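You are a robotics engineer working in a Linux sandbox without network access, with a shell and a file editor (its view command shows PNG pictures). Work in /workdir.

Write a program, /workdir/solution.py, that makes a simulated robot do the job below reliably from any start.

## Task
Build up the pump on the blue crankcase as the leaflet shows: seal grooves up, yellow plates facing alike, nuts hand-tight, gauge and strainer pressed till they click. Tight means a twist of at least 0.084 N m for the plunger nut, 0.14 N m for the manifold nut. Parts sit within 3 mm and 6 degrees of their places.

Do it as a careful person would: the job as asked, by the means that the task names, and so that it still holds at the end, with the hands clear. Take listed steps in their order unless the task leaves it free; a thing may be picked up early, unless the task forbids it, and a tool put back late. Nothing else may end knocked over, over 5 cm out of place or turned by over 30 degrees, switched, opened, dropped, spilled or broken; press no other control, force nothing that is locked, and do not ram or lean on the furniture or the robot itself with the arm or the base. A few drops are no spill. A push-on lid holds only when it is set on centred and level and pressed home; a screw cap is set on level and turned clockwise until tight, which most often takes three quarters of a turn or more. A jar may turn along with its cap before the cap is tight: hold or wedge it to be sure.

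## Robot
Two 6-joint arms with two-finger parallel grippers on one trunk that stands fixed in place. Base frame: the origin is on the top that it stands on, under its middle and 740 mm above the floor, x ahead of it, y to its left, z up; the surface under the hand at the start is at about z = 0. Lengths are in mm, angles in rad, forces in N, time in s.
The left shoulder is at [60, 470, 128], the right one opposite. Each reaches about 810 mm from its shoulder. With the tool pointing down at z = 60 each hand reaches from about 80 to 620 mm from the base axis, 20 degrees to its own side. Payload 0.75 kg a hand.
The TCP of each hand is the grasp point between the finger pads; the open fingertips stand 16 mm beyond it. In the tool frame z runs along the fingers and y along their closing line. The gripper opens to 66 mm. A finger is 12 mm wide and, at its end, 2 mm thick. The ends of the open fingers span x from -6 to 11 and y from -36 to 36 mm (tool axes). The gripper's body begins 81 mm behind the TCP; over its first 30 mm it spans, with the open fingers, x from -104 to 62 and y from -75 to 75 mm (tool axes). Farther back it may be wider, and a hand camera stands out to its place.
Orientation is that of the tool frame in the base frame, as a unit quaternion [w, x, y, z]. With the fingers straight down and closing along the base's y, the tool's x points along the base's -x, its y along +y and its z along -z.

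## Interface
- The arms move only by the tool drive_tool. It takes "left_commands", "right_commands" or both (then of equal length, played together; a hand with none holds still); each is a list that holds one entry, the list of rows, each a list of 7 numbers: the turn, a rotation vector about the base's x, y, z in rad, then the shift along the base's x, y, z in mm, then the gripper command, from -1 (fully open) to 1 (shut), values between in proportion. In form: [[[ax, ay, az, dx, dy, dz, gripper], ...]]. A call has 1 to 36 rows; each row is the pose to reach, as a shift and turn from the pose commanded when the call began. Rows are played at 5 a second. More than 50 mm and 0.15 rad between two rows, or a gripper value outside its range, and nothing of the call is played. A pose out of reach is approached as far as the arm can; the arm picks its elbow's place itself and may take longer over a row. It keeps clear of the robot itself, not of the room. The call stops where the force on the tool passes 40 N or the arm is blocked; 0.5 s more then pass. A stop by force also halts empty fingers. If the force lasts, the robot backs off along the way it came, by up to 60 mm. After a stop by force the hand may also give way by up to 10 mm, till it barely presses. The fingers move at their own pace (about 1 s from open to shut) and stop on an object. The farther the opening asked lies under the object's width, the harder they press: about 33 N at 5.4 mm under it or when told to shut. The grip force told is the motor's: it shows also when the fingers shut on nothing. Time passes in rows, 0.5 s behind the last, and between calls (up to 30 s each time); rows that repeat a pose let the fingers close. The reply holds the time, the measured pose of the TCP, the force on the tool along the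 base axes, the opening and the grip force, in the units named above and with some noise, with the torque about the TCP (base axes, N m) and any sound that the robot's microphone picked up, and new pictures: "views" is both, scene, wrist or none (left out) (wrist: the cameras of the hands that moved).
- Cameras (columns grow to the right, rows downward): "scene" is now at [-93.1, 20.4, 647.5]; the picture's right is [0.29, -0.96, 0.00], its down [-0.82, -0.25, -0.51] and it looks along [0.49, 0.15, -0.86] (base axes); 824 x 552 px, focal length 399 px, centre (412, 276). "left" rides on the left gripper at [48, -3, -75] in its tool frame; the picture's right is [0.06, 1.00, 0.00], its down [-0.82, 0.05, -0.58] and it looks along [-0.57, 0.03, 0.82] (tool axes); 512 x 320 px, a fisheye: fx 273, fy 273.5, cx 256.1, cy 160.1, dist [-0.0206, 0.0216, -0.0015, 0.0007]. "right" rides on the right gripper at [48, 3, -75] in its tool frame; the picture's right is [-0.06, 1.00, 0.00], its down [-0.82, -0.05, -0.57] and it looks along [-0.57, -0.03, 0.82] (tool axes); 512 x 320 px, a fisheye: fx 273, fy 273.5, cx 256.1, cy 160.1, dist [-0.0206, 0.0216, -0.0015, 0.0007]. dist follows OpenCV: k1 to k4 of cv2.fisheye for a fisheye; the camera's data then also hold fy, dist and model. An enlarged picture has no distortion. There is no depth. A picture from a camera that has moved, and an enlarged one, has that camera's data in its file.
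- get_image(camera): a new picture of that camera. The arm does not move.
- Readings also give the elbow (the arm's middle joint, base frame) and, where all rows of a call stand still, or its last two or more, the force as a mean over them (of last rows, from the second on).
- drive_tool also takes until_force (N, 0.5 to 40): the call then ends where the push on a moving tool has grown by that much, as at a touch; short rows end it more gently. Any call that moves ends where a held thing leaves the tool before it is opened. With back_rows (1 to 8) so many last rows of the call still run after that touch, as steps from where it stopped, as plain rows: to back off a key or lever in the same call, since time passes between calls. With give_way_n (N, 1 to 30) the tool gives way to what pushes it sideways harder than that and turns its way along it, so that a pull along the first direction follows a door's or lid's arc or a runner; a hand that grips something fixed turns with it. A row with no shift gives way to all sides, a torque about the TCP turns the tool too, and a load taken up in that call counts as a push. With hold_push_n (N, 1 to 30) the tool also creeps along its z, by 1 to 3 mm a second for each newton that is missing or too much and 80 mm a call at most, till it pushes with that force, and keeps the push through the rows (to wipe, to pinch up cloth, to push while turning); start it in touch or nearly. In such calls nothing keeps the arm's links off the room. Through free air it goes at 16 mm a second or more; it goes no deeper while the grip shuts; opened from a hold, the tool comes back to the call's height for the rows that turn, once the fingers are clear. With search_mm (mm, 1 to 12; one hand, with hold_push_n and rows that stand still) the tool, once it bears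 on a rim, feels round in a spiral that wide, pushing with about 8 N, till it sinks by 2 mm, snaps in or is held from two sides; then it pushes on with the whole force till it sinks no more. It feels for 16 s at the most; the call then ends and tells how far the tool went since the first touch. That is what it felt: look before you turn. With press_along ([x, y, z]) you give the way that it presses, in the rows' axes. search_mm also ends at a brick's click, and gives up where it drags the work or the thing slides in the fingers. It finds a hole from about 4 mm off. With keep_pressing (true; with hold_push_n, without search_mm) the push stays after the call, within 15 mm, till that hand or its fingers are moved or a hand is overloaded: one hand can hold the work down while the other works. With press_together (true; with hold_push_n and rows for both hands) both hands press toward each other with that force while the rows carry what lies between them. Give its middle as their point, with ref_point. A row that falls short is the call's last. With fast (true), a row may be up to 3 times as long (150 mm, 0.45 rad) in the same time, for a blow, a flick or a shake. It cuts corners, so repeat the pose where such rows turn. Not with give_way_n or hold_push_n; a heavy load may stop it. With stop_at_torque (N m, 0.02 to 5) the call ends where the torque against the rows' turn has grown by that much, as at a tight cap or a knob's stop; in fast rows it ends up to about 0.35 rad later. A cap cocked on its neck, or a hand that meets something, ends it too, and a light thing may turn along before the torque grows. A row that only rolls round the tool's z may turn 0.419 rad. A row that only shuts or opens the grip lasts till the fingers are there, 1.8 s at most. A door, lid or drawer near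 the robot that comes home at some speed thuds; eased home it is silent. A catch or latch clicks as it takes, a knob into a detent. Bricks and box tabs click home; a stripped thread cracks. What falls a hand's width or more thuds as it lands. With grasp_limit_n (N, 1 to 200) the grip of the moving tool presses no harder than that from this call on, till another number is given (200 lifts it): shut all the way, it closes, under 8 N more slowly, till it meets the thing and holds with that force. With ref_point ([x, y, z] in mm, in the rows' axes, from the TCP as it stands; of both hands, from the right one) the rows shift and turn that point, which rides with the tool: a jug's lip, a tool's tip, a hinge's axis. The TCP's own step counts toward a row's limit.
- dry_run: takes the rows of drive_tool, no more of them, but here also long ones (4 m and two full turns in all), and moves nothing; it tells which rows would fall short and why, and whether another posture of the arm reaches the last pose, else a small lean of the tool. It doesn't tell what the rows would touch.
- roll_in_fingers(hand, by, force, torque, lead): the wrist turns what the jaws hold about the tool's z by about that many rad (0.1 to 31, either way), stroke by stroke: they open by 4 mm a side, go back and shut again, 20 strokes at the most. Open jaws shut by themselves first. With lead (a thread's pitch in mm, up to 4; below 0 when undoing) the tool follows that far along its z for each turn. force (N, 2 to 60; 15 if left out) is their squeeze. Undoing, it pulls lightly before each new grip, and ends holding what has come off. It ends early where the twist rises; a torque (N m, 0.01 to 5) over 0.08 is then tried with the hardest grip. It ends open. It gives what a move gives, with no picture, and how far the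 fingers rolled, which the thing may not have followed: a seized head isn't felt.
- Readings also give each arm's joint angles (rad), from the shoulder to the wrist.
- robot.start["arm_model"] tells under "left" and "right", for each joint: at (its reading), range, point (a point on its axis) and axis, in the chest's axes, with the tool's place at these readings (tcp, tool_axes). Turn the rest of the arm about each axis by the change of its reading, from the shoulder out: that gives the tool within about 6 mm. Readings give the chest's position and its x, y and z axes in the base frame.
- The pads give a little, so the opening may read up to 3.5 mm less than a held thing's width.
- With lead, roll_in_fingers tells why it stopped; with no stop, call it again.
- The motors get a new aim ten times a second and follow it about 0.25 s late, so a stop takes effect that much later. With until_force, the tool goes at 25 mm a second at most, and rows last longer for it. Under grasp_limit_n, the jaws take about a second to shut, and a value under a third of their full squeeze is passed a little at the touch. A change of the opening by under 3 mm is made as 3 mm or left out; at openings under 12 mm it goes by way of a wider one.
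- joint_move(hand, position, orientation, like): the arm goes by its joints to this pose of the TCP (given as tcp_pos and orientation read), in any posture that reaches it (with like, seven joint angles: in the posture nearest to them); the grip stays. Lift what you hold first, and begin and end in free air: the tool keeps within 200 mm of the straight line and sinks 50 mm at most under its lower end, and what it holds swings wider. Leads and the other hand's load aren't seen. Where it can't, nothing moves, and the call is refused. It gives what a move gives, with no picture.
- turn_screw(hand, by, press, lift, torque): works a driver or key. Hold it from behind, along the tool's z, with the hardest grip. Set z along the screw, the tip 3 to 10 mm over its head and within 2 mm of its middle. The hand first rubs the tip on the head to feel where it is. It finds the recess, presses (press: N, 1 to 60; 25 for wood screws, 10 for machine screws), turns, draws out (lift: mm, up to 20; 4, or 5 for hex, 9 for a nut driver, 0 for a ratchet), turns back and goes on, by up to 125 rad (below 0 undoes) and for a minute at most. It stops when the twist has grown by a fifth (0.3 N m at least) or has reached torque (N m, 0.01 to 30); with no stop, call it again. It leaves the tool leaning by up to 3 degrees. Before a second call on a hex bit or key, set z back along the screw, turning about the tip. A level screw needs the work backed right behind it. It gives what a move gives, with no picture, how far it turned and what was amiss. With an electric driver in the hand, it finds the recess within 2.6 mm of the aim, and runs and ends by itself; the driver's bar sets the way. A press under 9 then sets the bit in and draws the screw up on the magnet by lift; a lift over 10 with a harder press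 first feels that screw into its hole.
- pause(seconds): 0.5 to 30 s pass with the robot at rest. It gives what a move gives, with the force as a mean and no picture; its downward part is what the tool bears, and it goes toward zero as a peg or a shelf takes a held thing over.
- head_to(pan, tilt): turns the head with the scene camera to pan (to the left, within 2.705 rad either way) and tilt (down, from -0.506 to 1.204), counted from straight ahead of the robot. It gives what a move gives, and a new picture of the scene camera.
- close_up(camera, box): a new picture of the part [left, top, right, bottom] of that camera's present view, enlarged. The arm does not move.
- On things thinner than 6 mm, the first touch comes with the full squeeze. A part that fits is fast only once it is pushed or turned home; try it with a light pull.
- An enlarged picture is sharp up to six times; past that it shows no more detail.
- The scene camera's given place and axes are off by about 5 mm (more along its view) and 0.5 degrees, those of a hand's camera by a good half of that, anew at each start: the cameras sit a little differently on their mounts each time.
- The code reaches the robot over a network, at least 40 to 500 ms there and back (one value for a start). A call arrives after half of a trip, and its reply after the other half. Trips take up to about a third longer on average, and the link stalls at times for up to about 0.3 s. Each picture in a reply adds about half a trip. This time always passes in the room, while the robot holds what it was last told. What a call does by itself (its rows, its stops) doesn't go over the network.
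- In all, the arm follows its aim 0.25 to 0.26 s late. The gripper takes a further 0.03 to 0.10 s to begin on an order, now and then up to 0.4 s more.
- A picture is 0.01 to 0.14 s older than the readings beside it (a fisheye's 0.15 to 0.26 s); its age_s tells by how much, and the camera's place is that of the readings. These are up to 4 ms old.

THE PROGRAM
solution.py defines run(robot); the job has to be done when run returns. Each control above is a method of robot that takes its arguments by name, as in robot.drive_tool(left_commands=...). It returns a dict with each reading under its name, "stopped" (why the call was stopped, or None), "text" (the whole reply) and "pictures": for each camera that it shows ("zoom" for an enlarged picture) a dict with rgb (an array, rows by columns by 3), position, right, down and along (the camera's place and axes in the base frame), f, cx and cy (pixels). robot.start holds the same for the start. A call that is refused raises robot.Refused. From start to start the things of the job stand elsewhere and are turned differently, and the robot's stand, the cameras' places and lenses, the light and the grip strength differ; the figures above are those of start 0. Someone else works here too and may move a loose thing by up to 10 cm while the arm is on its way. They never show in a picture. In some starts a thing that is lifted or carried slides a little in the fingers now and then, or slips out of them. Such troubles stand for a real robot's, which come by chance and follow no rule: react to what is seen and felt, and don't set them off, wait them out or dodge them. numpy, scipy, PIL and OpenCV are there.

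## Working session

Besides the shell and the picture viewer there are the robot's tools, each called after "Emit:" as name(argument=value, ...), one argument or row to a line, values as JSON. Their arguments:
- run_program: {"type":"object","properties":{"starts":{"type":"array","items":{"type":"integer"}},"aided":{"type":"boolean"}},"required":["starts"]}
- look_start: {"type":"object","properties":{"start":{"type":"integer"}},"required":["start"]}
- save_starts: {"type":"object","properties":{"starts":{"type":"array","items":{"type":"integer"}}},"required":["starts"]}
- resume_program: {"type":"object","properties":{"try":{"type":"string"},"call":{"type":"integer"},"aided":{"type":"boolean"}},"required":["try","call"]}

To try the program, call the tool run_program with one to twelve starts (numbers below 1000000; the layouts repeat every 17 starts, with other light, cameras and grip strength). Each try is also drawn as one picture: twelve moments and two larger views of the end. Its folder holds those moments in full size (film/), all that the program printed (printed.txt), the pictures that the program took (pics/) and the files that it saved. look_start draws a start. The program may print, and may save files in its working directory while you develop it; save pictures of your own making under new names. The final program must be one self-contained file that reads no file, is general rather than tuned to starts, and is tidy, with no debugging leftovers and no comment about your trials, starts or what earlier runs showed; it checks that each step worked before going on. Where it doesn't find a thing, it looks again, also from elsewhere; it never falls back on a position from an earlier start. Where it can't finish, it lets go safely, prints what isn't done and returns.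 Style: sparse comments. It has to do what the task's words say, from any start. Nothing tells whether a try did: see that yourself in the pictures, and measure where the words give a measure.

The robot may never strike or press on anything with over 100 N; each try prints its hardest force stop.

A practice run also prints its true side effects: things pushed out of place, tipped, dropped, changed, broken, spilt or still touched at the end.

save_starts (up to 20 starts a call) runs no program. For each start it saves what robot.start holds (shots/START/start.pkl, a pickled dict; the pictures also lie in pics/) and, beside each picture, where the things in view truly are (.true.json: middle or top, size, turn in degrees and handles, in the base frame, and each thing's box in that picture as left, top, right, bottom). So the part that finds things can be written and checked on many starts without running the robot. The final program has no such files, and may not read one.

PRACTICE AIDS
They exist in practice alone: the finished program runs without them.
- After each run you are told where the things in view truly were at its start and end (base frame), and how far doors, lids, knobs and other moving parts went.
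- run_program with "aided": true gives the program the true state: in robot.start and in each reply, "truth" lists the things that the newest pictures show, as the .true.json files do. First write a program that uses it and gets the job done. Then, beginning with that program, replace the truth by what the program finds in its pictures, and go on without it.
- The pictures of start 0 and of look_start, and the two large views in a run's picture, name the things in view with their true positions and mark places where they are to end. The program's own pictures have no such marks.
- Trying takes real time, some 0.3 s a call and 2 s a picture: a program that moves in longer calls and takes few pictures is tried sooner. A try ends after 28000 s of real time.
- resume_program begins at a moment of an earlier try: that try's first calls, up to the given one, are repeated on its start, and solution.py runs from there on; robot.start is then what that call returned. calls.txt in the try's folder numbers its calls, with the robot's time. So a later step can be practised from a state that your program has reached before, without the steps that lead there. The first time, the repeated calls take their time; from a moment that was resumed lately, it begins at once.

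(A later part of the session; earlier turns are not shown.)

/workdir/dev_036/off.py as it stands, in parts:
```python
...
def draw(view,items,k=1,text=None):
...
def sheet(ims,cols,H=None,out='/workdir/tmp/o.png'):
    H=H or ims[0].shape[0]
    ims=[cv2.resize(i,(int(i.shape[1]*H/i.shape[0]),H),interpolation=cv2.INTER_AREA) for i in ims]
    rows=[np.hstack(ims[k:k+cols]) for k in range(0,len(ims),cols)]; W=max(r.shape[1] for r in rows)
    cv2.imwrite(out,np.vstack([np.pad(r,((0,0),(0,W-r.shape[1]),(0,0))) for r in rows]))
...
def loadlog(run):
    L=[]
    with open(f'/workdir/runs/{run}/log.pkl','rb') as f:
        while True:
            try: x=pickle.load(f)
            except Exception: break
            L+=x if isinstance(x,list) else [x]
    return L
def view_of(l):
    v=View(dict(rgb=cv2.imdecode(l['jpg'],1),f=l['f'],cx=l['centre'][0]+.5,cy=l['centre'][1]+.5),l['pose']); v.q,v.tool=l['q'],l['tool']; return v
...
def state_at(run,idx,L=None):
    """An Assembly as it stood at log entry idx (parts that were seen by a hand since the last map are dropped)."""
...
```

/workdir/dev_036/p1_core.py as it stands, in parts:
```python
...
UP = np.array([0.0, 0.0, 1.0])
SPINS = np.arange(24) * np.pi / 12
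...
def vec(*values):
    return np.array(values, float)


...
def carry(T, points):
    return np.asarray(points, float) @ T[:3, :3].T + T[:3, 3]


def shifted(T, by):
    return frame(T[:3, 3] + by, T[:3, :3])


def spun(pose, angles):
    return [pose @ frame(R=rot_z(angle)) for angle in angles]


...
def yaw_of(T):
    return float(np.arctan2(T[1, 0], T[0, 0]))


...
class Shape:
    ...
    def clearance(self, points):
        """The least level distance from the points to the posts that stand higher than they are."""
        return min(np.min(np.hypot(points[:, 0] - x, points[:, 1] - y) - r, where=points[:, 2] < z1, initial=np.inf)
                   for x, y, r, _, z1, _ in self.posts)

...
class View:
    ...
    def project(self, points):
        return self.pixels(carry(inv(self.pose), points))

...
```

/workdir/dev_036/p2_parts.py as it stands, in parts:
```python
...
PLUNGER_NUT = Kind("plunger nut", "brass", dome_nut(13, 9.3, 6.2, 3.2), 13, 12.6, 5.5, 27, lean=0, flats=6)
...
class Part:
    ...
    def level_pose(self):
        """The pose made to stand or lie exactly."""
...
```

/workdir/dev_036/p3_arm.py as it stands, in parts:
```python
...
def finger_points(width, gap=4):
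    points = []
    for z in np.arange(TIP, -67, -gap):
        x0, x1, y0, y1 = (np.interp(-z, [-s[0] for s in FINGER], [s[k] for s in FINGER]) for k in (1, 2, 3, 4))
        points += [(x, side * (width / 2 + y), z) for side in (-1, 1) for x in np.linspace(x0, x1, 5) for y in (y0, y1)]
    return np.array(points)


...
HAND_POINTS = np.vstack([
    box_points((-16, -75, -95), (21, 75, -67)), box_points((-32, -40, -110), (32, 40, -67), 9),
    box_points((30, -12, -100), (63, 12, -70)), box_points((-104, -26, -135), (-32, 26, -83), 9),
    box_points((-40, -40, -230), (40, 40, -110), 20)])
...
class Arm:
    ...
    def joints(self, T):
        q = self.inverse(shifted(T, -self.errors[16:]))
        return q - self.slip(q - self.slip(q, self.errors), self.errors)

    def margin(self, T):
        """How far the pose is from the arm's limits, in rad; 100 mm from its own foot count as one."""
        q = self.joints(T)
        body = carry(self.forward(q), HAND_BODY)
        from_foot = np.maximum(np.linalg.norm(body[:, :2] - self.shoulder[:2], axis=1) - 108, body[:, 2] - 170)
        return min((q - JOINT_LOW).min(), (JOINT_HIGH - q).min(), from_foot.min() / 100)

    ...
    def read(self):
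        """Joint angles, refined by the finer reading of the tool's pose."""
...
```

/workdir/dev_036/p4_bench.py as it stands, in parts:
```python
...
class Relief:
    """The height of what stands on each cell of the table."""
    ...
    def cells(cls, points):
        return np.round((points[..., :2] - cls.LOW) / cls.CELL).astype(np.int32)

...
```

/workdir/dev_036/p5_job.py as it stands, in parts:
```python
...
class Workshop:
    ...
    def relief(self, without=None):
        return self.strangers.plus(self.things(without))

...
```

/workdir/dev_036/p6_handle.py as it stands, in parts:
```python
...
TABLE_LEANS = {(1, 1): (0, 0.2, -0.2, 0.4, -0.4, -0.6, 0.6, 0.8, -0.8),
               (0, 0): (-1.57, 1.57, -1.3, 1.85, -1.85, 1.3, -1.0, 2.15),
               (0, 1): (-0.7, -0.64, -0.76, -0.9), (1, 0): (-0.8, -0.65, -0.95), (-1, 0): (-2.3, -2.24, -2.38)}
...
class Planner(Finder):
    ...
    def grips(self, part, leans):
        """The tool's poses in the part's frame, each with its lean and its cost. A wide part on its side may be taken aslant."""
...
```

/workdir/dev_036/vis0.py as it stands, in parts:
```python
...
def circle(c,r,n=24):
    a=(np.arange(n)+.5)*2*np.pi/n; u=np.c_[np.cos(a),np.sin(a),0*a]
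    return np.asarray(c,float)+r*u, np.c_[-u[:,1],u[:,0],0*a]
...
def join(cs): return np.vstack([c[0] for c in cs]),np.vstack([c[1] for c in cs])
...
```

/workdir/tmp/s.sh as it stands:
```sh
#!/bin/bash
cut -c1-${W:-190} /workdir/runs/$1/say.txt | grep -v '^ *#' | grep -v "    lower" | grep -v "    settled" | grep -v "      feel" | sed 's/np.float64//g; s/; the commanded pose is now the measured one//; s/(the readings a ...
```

```bash
cd /workdir && W=200 tmp/s.sh 037_start103 | awk '/PLAN ceramic/{f=1} !f' | grep -v "stroke\|peck\|SURVEY\|calib" | head -70;  W=200 tmp/s.sh 037_start103 | grep -n -B22 -A12 "does not go home" | grep -v "stroke\|peck"
```

```text
cwd /workdir/runs/037_start103 mode None
PLAN oil seal [407.29  72.1    4.46] -> -42.0 left lean 0 merit 14.705 bold 0 t 123.4 [wall 112 cpu 14]
  see oil seal [406.97  70.75  -0.37] moved [-0.32 -1.36 -0.32] 0.796
  see oil seal [406.88  70.45  -0.25] moved [-0.08 -0.3   0.11] 0.649
  shut 21.8 8.5 [ 0.58 -0.17 -0.36] 148.8
  held [ 3.22  0.04 20.  ] change [ 0.66  0.04 -0.61 -0.05  0.51 -0.06] 0.695 21.6
  pump [-0.37  0.15 -0.12  0.03 -0.07  0.02] 0.995 171.168
  home 5.978 22.9 177.9
  seated [-0.3  -0.35 -0.97] 0.792 68.932
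  before tamp 0.543 18.7
    press 10 [-1.2, 1.1, 17.0] [274.34   3.07  98.27] 0
  after tamp 0.558 18.7
  seated [-0.13 -0.33 -0.94] 0.761 66.165
DONE oil seal -42.0 high -0.939 t 203.4 [wall 171 cpu 17]
PLAN oil seal [174.83 297.42   4.49] -> 0.0 left lean 0 merit 17.4 bold 0 t 203.4 [wall 172 cpu 18]
  see oil seal [177.28 297.68   0.27] moved [2.45 0.25 0.28] 0.854
  see oil seal [177.01 297.64   0.04] moved [-0.26 -0.04 -0.23] 0.736
  shut 21.3 8.2 [-1.41  1.62 -0.94] 220.3
  held [ 5.59 -0.04 23.1 ] change [-1.9  -0.05 -3.13 -0.01  2.47 -0.04] 0.632 21.3
  pump [-0.06 -0.26 -0.19 -0.04  0.02  0.03] 0.986 208.102
  home 2.855 22.9 253.4
  seated [ 0.02 -0.34 -1.31] 0.798 69.395
  before tamp 0.621 18.7
    press 10 [2.6, -6.7, 19.1] [275.26  44.58  98.46] 0
  after tamp 0.676 18.7
  seated [ 0.11 -0.4  -1.33] 0.809 70.393
DONE oil seal 0.0 high -1.335 t 281.3 [wall 221 cpu 21]
PLAN oil seal [375.77 408.28   4.46] -> 42.0 left lean 0 merit 17.4 bold 0 t 281.3 [wall 221 cpu 21]
  see oil seal [384.05 387.6   -0.42] moved [  8.28 -20.68  -0.38] 0.032
  rival 0.032 3.884 -> 0.694 9.719 [ 1.  0. -0.]
  shades [39. 39. 39. 39. 39. 39. 39. 39. 39.]
TROUBLE the oil seal lies another way 289.9 [wall 232 cpu 26]
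PLAN oil seal [394.03 355.18  11.87] -> [166.16  -4.35  11.95] left lean -1.57 merit 12.663 bold 0 t 296.8 [wall 236 cpu 28]
  see oil seal [359.65 350.12  13.56] moved [-29.88  -5.05   1.69] 0.248
  rival 0.248 32.268 -> 0.874 83.031 [0. 0. 1.]
  shades [46. 46. 38. 40. 46. 50. 46. 43. 47.]
TROUBLE the oil seal lies another way 306.2 [wall 246 cpu 32]
PLAN oil seal [350.8  346.75   3.69] -> 42.0 left lean 0.2 merit 11.6 bold 0 t 312.7 [wall 250 cpu 33]
  see oil seal [351.13 347.2   -0.68] moved [0.33 0.45 0.14] 0.805
  see oil seal [351.26 347.5   -0.22] moved [0.12 0.3  0.45] 0.841
  shut 21.8 7.6 [0.46 0.47 0.5 ] 334.3
  held [ 4.22  0.01 20.23] change [ 0.09  0.   -0.56  0.12  0.72  0.  ] 0.757 21.6
  pump [ 0.11 -0.14  0.1   0.08  0.17  0.02] 0.964 230.437
  home 6.524 23.1 359.3
  seated [ 0.09 -0.08 -0.82] 0.774 42.557
  before tamp 0.434 18.7
    press 10 [-0.1, -0.6, 18.2] [276.68  86.75  98.58] 0
  after tamp 0.511 18.9
  seated [ 0.29 -0.26 -1.56] 0.772 67.13
DONE oil seal 42.0 high -1.562 t 383.6 [wall 307 cpu 35]
277-  held [ 5.63 -0.12 21.66] change [ 1.24 -0.11 -1.84 -0.16  1.45 -0.19] 0.817 18.9
278-  pump [-0.33  4.8  -0.08  0.31  0.01  0.16] 0.961 59.607
280-  home 16.855 23.1 1743.8
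281-  seated [-0.23  0.11  3.05] 0.167 18.164
282-  seated [ 0.54 -0.1   6.34] 0.221 23.698
283-  before tamp 22.193 18.5
284-    press 10 [0.5, 3.3, 21.5] [274.18  47.54 143.69] 0
285-  after tamp 22.695 18.0
286-  seated [ 0.41 -0.04  6.5 ] 0.185 20.122
287-  seated [0.33 0.01 6.54] 0.202 22.05
288-  before tamp 22.878 19.6
289-    press 16 [-4.2, -7.5, 24.7] [274.67  48.79 142.09] 0
290-  after tamp 20.72 20.9
291-  seated [0.31 0.04 6.33] 0.199 21.44
292-  seated [-0.4   0.07 17.58] 0.197 21.481
293-  before tamp 22.927 19.8
294-  STOPPED 924 drive_tool stopped in row 12 (right hand): the force on the tool passed its limit at 40 N 
295-    press 21 [2.0, 4.8, 3.6] [275.18  48.3  141.99] 0
296-  after tamp 20.777 21.3
297-  seated [ 0.18 -0.05  6.54] 0.197 21.283
298-  seated [-0.33  0.14 17.91] 0.197 21.468
299:TROUBLE the water seal does not go home 1823.1 [wall 1522 cpu 139]
300-  held [ 8.71  0.67 20.3 ] change [-1.51 -0.16 -3.2  -0.    1.51 -0.  ] 0.156 23.1
301-  down [ 323.07 -169.28   -0.  ] target [ 322.48 -171.47   -0.  ]
302-PLAN water seal [154.   -75.47   4.65] -> 0.0 left lean 0.2 merit 14.27 bold 0 t 1851.7 [wall 1552 cpu 142]
303-  see water seal [153.31 -73.92   0.66] moved [-0.69  1.55  0.66] 0.87
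304-  see water seal [153.43 -73.88   0.71] moved [0.12 0.04 0.04] 0.871
305-  shut 18.5 3.0 [-0.84 -0.74  0.8 ] 1878.9
306-  held [ 3.67 -0.02 19.24] change [ 0.4  -0.02  0.87 -0.01  2.45 -0.12] 0.707 18.5
307-  pump [-0.3  -0.23 -0.04 -0.08  0.11  0.05] 0.972 93.315
309-  home -1.146 23.1 1908.2
310-  seated [0.33 0.28 1.38] 0.821 87.839
311-  before tamp 0.146 19.1
```

```bash
cd /workdir && cat > tmp/r.py <<'E'
exec(open('/workdir/dev/off.py').read())
run=sys.argv[1]; L=loadlog(run); w=max(i for i,l in enumerate(L) if l['tag']=='wide'); job=state_at(run,w,L)
c=vec(float(sys.argv[2]),float(sys.argv[3]),0)
H=job.relief().heights; a=Relief.cells(c); r=75
P=np.pad(H,r)[a[1]:a[1]+2*r,a[0]:a[0]+2*r]
im=cv2.applyColorMap(np.uint8(np.clip(P*1.5+40*(P>0),0,255)),cv2.COLORMAP_JET); im=cv2.resize(im,None,fx=4,fy=4,interpolation=0); cv2.circle(im,(4*r,4*r),6,(255,255,255),1)
im=np.ascontiguousarray(im.transpose(1,0,2)[::-1,::-1])
v=job.bench.wide; u=v.project(c); big=cv2.resize(cv2.getRectSubPix(v.rgb[:,:,::-1].copy(),(200,200),tuple(u)),(600,600),interpolation=cv2.INTER_CUBIC)
see=[l for l in L if l['tag']=='see'][-1]; n=[l for l in L if l['tag']=='note'][-1]
sheet([im,big,draw(view_of(n),[])],3,500)
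E
python tmp/r.py 037_start102 555 437;  W=200 tmp/s.sh 037_start102 | sed -n 164,170p
```

```text
PLAN plunger nut [554.89 436.85   6.38] -> [165. -15.   0.] left lean 0.2 merit -1.0 bold 12 t 1206.5 [wall 1028 cpu 122]
  see plunger nut [555.71 437.34   0.57] moved [0.82 0.49 0.49] 0.882
  see plunger nut [555.67 437.45   1.04] moved [-0.04  0.11  0.47] 0.825
TROUBLE there is no room to grip the plunger nut 1229.8 [wall 1041 cpu 124]
TROUBLE no plunger nut can be gripped 1234.2 [wall 1051 cpu 131]
TROUBLE no plunger nut can be gripped 1234.2 [wall 1060 cpu 140]
TROUBLE no plunger nut can be gripped 1234.2 [wall 1070 cpu 149]
```

View /workdir/tmp/o.png

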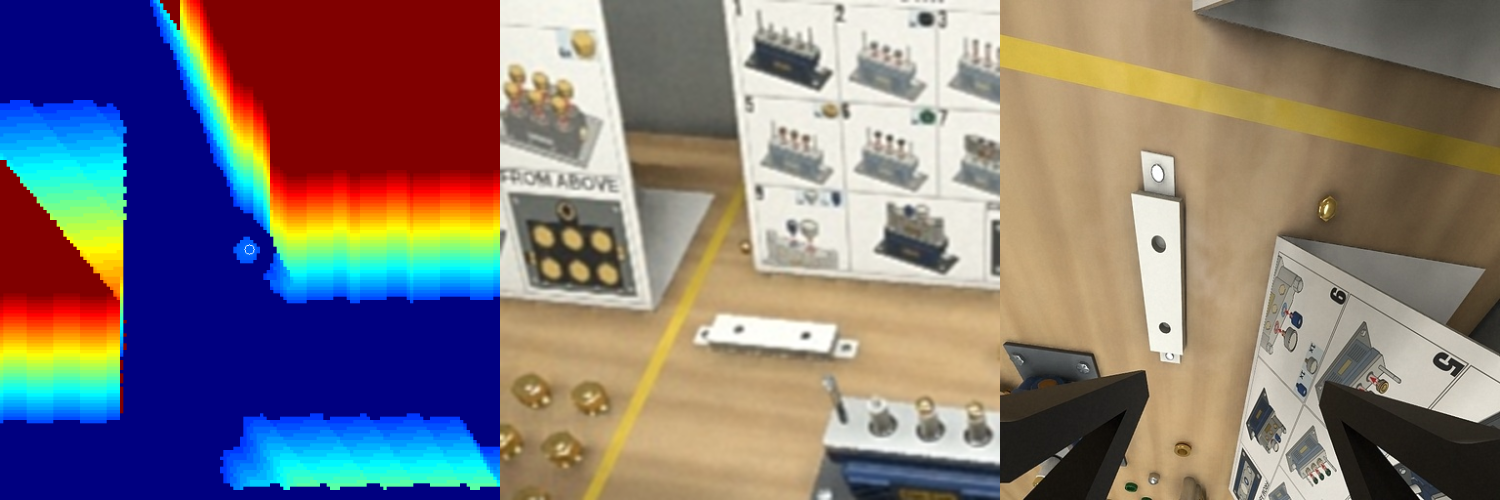

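```bash
cd /workdir && cat > tmp/r2.py <<'E'
exec(open('/workdir/dev/off.py').read())
run='037_start102'; L=loadlog(run); w=max(i for i,l in enumerate(L) if l['tag']=='wide'); job=state_at(run,w,L)
part=[p for p in job.parts if p.kind is PLUNGER_NUT][0]; part.pose=[l for l in L if l['tag']=='see'][-1]['fit']; rel=job.relief(part); arm=job.arms[0]
print(part.pose[:3,3],yaw_of(part.pose))
for grip,lean,_ in job.grips(part,TABLE_LEANS[1,1]):
    row=[]
    for spin,pose in zip(SPINS,spun(part.level_pose(),SPINS)):
        T=pose@grip
        if arm.margin(T)<0.02: row.append('   .  '); continue
        f=rel.clearance(np.maximum(carry(T,finger_points(24)),(-1e9,-1e9,0))); h=rel.clearance(carry(T,HAND_POINTS)-6*UP)
        row.append('%3d%3d'%(min(f,99),max(-99,min(h,99))) if arm.joints(shifted(T,45*UP))[2]>.55 else '   s  ')
    print('%4.1f'%lean,'|'.join(row))
E
python tmp/r2.py
```

```text
[555.67 437.45   1.04] 0.7123801005718878
 0.0 -20-41|-22-41|-23-35|-17-25| -8-20| -2-25| -6-28|-11-29|-16-21|   .  |-20-22|-19-35|-20-41|-23-41|-25-37|-19-26|-12-27| -5-48|-11-64|-14-64|-20-61|-25-45|-22-25|-20-37
 0.2 -20-37|-23-43|-27-49|-29-38|-21-28|-16-38|-16-45|-22-45|   .  |   .  |-22-40|-18-47|-20-41|-20-37|-14-24| -6-14|  1-14|  3-32|  1-39| -8-37|-13-41|-19-26|-20-15|-19-26
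-0.2 -19-41|-20-35|-12-22| -3-33|  1-37|  3-37|  1-16| -3-16|-10-12|   .  |-19 -8|-19-24|-20-37|-25-43|-29-50|-31-39|-24-39|-18-69|-19-86|-23-85|-25-79|-29-63|-23-41|-19-48
 0.4 -20-28|-25-41|-31-52|-38-55|-35-43|-29-52|-23-62|-30-62|   .  |   .  |-26-58|-19-50|-18-39|-10-28| -2-16| -2-20|  1-22|  3-20|  1-17| -2-15| -7-16|-13-16|-16 -4|-18-10
-0.4 -16-40| -8-26| -2-27|  1-54|  1-55|  3-48|  1-22|  1-15| -5-16|   .  |-15  3|-19 -8|-20-28|-26-41|-31-52|-38-57|-38-56|-32-88|-25-99|-33-99|-39-99|-37-75|-28-60|-20-48
-0.6    s  | -4-27| -4-41|  1-73| -2-71| -4-56| -4-27|  1-27|  1-20|   .  |-12-11|-16-13|-20-18|-27-36|-37-54|-44-69|-51-72|-44-99|   s  |   .  |   .  |   .  |   .  |   .  
 0.6 -20-18|-27-37|-35-54|-43-67|-49-62|-40-67|   s  |   .  |   .  |   .  |   .  |   .  |-11-40| -3-25| -2-33|  1-33|  1-37| -2-31| -2-25|  1-25| -3-20|   .  |-13  3|-17  3
 0.8 -22-10|-29-33|-37-54|-50-77|-62-81|-53-83|   .  |   .  |   .  |   .  |   .  |   .  |   .  |-10-37|-10-53| -4-53| -6-48|-10-43| -8-31|  1-38| -2-23|   .  |-10  7|-14 11
-0.8    .  |-12-99|-12-99| -6-99| -8-99|-12-99|-10-99| -2-99| -3-99|   .  |-10-99|-14-99|-21-99|-29-99|-38-99|-53-99|-62-99|-56-99|   .  |   .  |   .  |   .  |   .  |   .  
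```

```bash
cd /workdir && W=200 tmp/s.sh 037_start100 | grep -B12 -A10 "not in the hand" | grep -v "stroke\|peck"; echo; W=200 tmp/s.sh 037_start109 | grep -B5 -A8 "^TROUBLE the .* arm" | grep -v "stroke\|peck" | cut -c1-170; grep -n "#.* pump" runs/037_start103/say.txt | tail -12 | tr '\n' ' '; grep -B1 "pump \[-0.33  4.8" runs/037_start103/say.txt
```

```text
  rival 0.001 0.074 -> 0.004 0.126 [-0.97 -0.26 -0.  ]
TROUBLE the plunger nut is not where it was 536.9 [wall 447 cpu 46]
SEARCH [314.05 233.75   0.  ] [('plunger nut', 219.0, 268.0, 1, (0.93)), ('plunger nut', 307.0, 290.0, 1, (0.89)), ('plunger nut', 369.0, 270.0, 1, (0.86))] lacking 0 555
PLAN plunger nut [218.9  268.02   6.38] -> -42.0 left lean 0 merit 13.838 bold 0 t 555.8 [wall 470 cpu 53]
  see plunger nut [218.6  267.72  -1.38] moved [-0.29 -0.31 -1.45] 0.727
  see plunger nut [218.1  267.73   0.83] moved [-0.5   0.02  2.21] 0.806
  shut 12.2 23.9 [-0.12  0.69  0.35] 580.8
  held [ 4.28 -0.07 17.99] change [-1.34 -0.08  0.18  0.04  0.07  0.04] 0.889 12.2
  pump [-0.31 -0.24  0.12  0.03  0.01  0.  ] 0.961 177.855
  first turn 1.68 at 0.491 pull 4.596 12.2 [2.9, -7.8, -4.8]
  STOPPED 326 drive_tool stopped in row 3 (left hand): the held thing left the tool
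TROUBLE the plunger nut is not in the hand 604.9 [wall 520 cpu 59]
  seated [0.24 0.48 7.93] 0.802 97.024
  range -1.684 -0.004 left 7.932
  seated [-0.08  0.43  8.14] 0.804 95.632
  seated [0.03 0.11 6.92] 0.816 97.145

PLAN oil seal [391.91 169.09   4.48] -> 0.0 left lean 0 merit 17.0 bold 0 t 253.8 [wall 191 cpu 21]
  see oil seal [391.23 169.68  -0.2 ] moved [-0.68  0.59 -0.18] 0.857
  see oil seal [390.18 169.09   2.23] moved [-1.05 -0.59  2.42] 0.751
  shut 21.4 7.8 [-0.28  0.68 -0.95] 279.5
  STOPPED 121 drive_tool stopped in row 1 (left hand): the held thing left the tool
TROUBLE the left arm was stopped in row 1 (left hand): the held thing left the tool 282.6 [wall 208 cpu 23]
SEARCH [391.87 172.57   0.  ] [('oil seal', 389.0, 171.0, 1, (0.98)), ('oil seal', 354.0, 281.0, 1, (0.95))] lacking 0 292.6
PLAN oil seal [388.93 171.11   4.49] -> 0.0 left lean 0 merit 17.0 bold 0 t 292.6 [wall 218 cpu 26]
  see oil seal [388.09 171.65  -0.12] moved [-0.84  0.54 -0.11] 0.792
  rival 0.792 101.376 -> 0.787 57.434 [ 0.  0. -1.]
  shades [26. 27. 24. 36. 38. 31. 22. 27. 31.]
  see oil seal [387.91 171.71   0.37] moved [-0.18  0.06  0.49] 0.806
  rival 0.806 104.019 -> 0.701 51.886 [ 0.  0. -1.]
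  shades [36. 35. 33. 48. 43. 37. 30. 34. 35.]
--
  see water seal [444.58 -49.9    2.22] moved [ 1.48 -0.31  2.24] 0.813
  see water seal [444.33 -50.02   2.39] moved [-0.25 -0.11  0.17] 0.848
  shut 17.6 3.5 [0.71 0.85 0.39] 1865.8
  STOPPED 839 drive_tool stopped in row 8 (right hand): the held thing left the tool
  TEXT 839 drive_tool ['heard: thud']
TROUBLE the right arm was stopped in row 8 (right hand): the held thing left the tool 1870.5 [wall 1553 cpu 145]
SEARCH [449.11 -43.95   0.  ] [('water seal', 431.0, -127.0, 1, (0.91)), ('water seal', 341.0, 74.0, 1, (0.89)), ('water seal', 374.0, -68.0, 0, (0.79))] lacking 0 1880.5
PLAN water seal [ 431.2  -126.73    4.66] -> -42.0 right lean 0.4 merit 12.319 bold 0 t 1880.5 [wall 1564 cpu 149]
  see water seal [ 433.79 -127.04    1.07] moved [ 2.59 -0.31  1.06] 0.826
  rival 0.826 119.831 -> 0.806 66.938 [ 0. -0. -1.]
  shades [39. 39. 36. 31. 28. 26. 25. 24. 23.]
  see water seal [ 432.57 -127.28    2.14] moved [-1.22 -0.24  1.07] 0.827
  rival 0.827 119.869 -> 0.885 73.446 [-0.  0. -1.]
  shades [38. 35. 29. 26. 24. 22. 21. 21. 20.]
--
PLAN pump manifold [165.01  -0.05  26.  ] -> 0 left lean 0 merit 17.6 bold 0 t 2276.3 [wall 1948 cpu 218]
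  see pump manifold [163.69   1.16   0.62] moved [-1.23  1.19  0.62] 0.968
  see pump manifold [163.35   1.26   0.16] moved [-0.34  0.1  -0.46] 0.969
  shut 37.9 31.4 [-0.26 -0.5  -0.11] 2302.2
  STOPPED 1041 drive_tool stopped in row 5 (left hand): the held thing left the tool
TROUBLE the left arm was stopped in row 5 (left hand): the held thing left the tool 2306.9 [wall 1970 cpu 220]
SEARCH [162.32  -4.06   0.  ] [] lacking 1 2527.8
TROUBLE no pump manifold was found 2527.8 [wall 2111 cpu 234]
SEARCH [272.24  99.87   0.  ] [] lacking 1 2727.5
TROUBLE no pump manifold was found 2727.5 [wall 2241 cpu 247]
SEARCH [272.24  99.87   0.  ] [] lacking 1 2927.5
TROUBLE no pump manifold was found 2927.5 [wall 2379 cpu 259]
SEARCH [272.24  99.87   0.  ] [] lacking 1 3126.7
TROUBLE no pump manifold was found 3126.7 [wall 2497 cpu 272]
608:      #108 pump 642:      #113 pump 677:      #118 pump 718:      #124 pump 814:      #137 pump 861:      #143 pump 912:      #150 pump 951:      #155 pump 1174:      #212 pump 1263:      #227 pump 1348:      #234 pump 1378:      #239 pump       #124 pump
  pump [-0.33  4.8  -0.08  0.31  0.01  0.16] 0.961 59.607
```

```bash
cd /workdir && cat runs/037_start*/say.txt runs/034_start*/say.txt | grep "^  pump" | tr -d '[]' | awk '{d=sqrt($2*$2+$3*$3+$4*$4); if(d>1.8||$8<0.8) print d, $0}' | sort -rn | head -30; cat runs/037_start*/say.txt runs/034_start*/say.txt | grep -c "^  pump"
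```

```text
4.812   pump -0.33  4.8  -0.08  0.31  0.01  0.16 0.961 59.607
3.45899   pump  1.7   0.85 -2.89  0.34 -0.73  0.3  0.883 28.265
3.44745   pump -0.6  -2.95 -1.68 -1.44  0.61 -1.73 0.877 49.113
3.24798   pump -0.57 -3.19  0.22 -1.09  0.09 -0.08 0.961 214.215
3.0298   pump  0.31 -2.2   2.06 -0.67 -0.24 -0.36 0.947 65.338
2.76147   pump  1.26  0.75 -2.34 -0.03  0.11  0.03 0.97 81.46
2.7161   pump  0.34 -2.46  1.1  -0.62 -0.11 -0.37 0.989 60.301
2.68784   pump  1.67  0.16 -2.1  -0.15 -0.01 -0.04 0.966 84.033
2.54586   pump -1.37 -0.26  2.13  0.22  0.13 -0.13 0.97 64.972
2.33626   pump -1.3  -0.84  1.75  0.36  0.23 -0.1  0.952 80.0
2.24018   pump  0.7  -1.7   1.28 -0.23 -0.25 -0.07 1.0 69.0
2.16143   pump -2.07  0.5  -0.37  0.35  0.62 -0.41 0.981 104.963
2.15655   pump -0.65 -1.89 -0.81 -0.22 -0.13  0.2  0.971 78.622
2.10155   pump -0.06  1.52  1.45  0.93 -0.31  0.08 0.881 80.178
1.95392   pump -0.17  1.    1.67  0.43  0.04 -0.06 0.955 138.519
1.89528   pump -0.51  1.82  0.14  0.45  0.03 -0.25 0.97 75.694
1.86142   pump -0.92 -0.43  1.56  0.38 -0.03 -0.15 0.943 60.354
455
```

```bash
cd /workdir && wc -l dev/*.py
```

```text
    11 dev/build.py
    53 dev/dbg.py
    73 dev/drop.py
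    11 dev/e1.py
    22 dev/e2.py
    29 dev/e3.py
    14 dev/e4.py
    20 dev/e5.py
    71 dev/lib0.py
    84 dev/off.py
   399 dev/p1_core.py
   162 dev/p2_parts.py
   381 dev/p3_arm.py
   139 dev/p4_bench.py
   103 dev/p4b_spot.py
   242 dev/p5_job.py
   324 dev/p6_handle.py
   248 dev/p7_run.py
    93 dev/p8_main.py
    51 dev/vis0.py
    52 dev/x1.py
    31 dev/x2.py
    42 dev/x3.py
    34 dev/x4.py
    13 dev/x5.py
    12 dev/x6.py
    45 dev/xb.py
  2759 total
```

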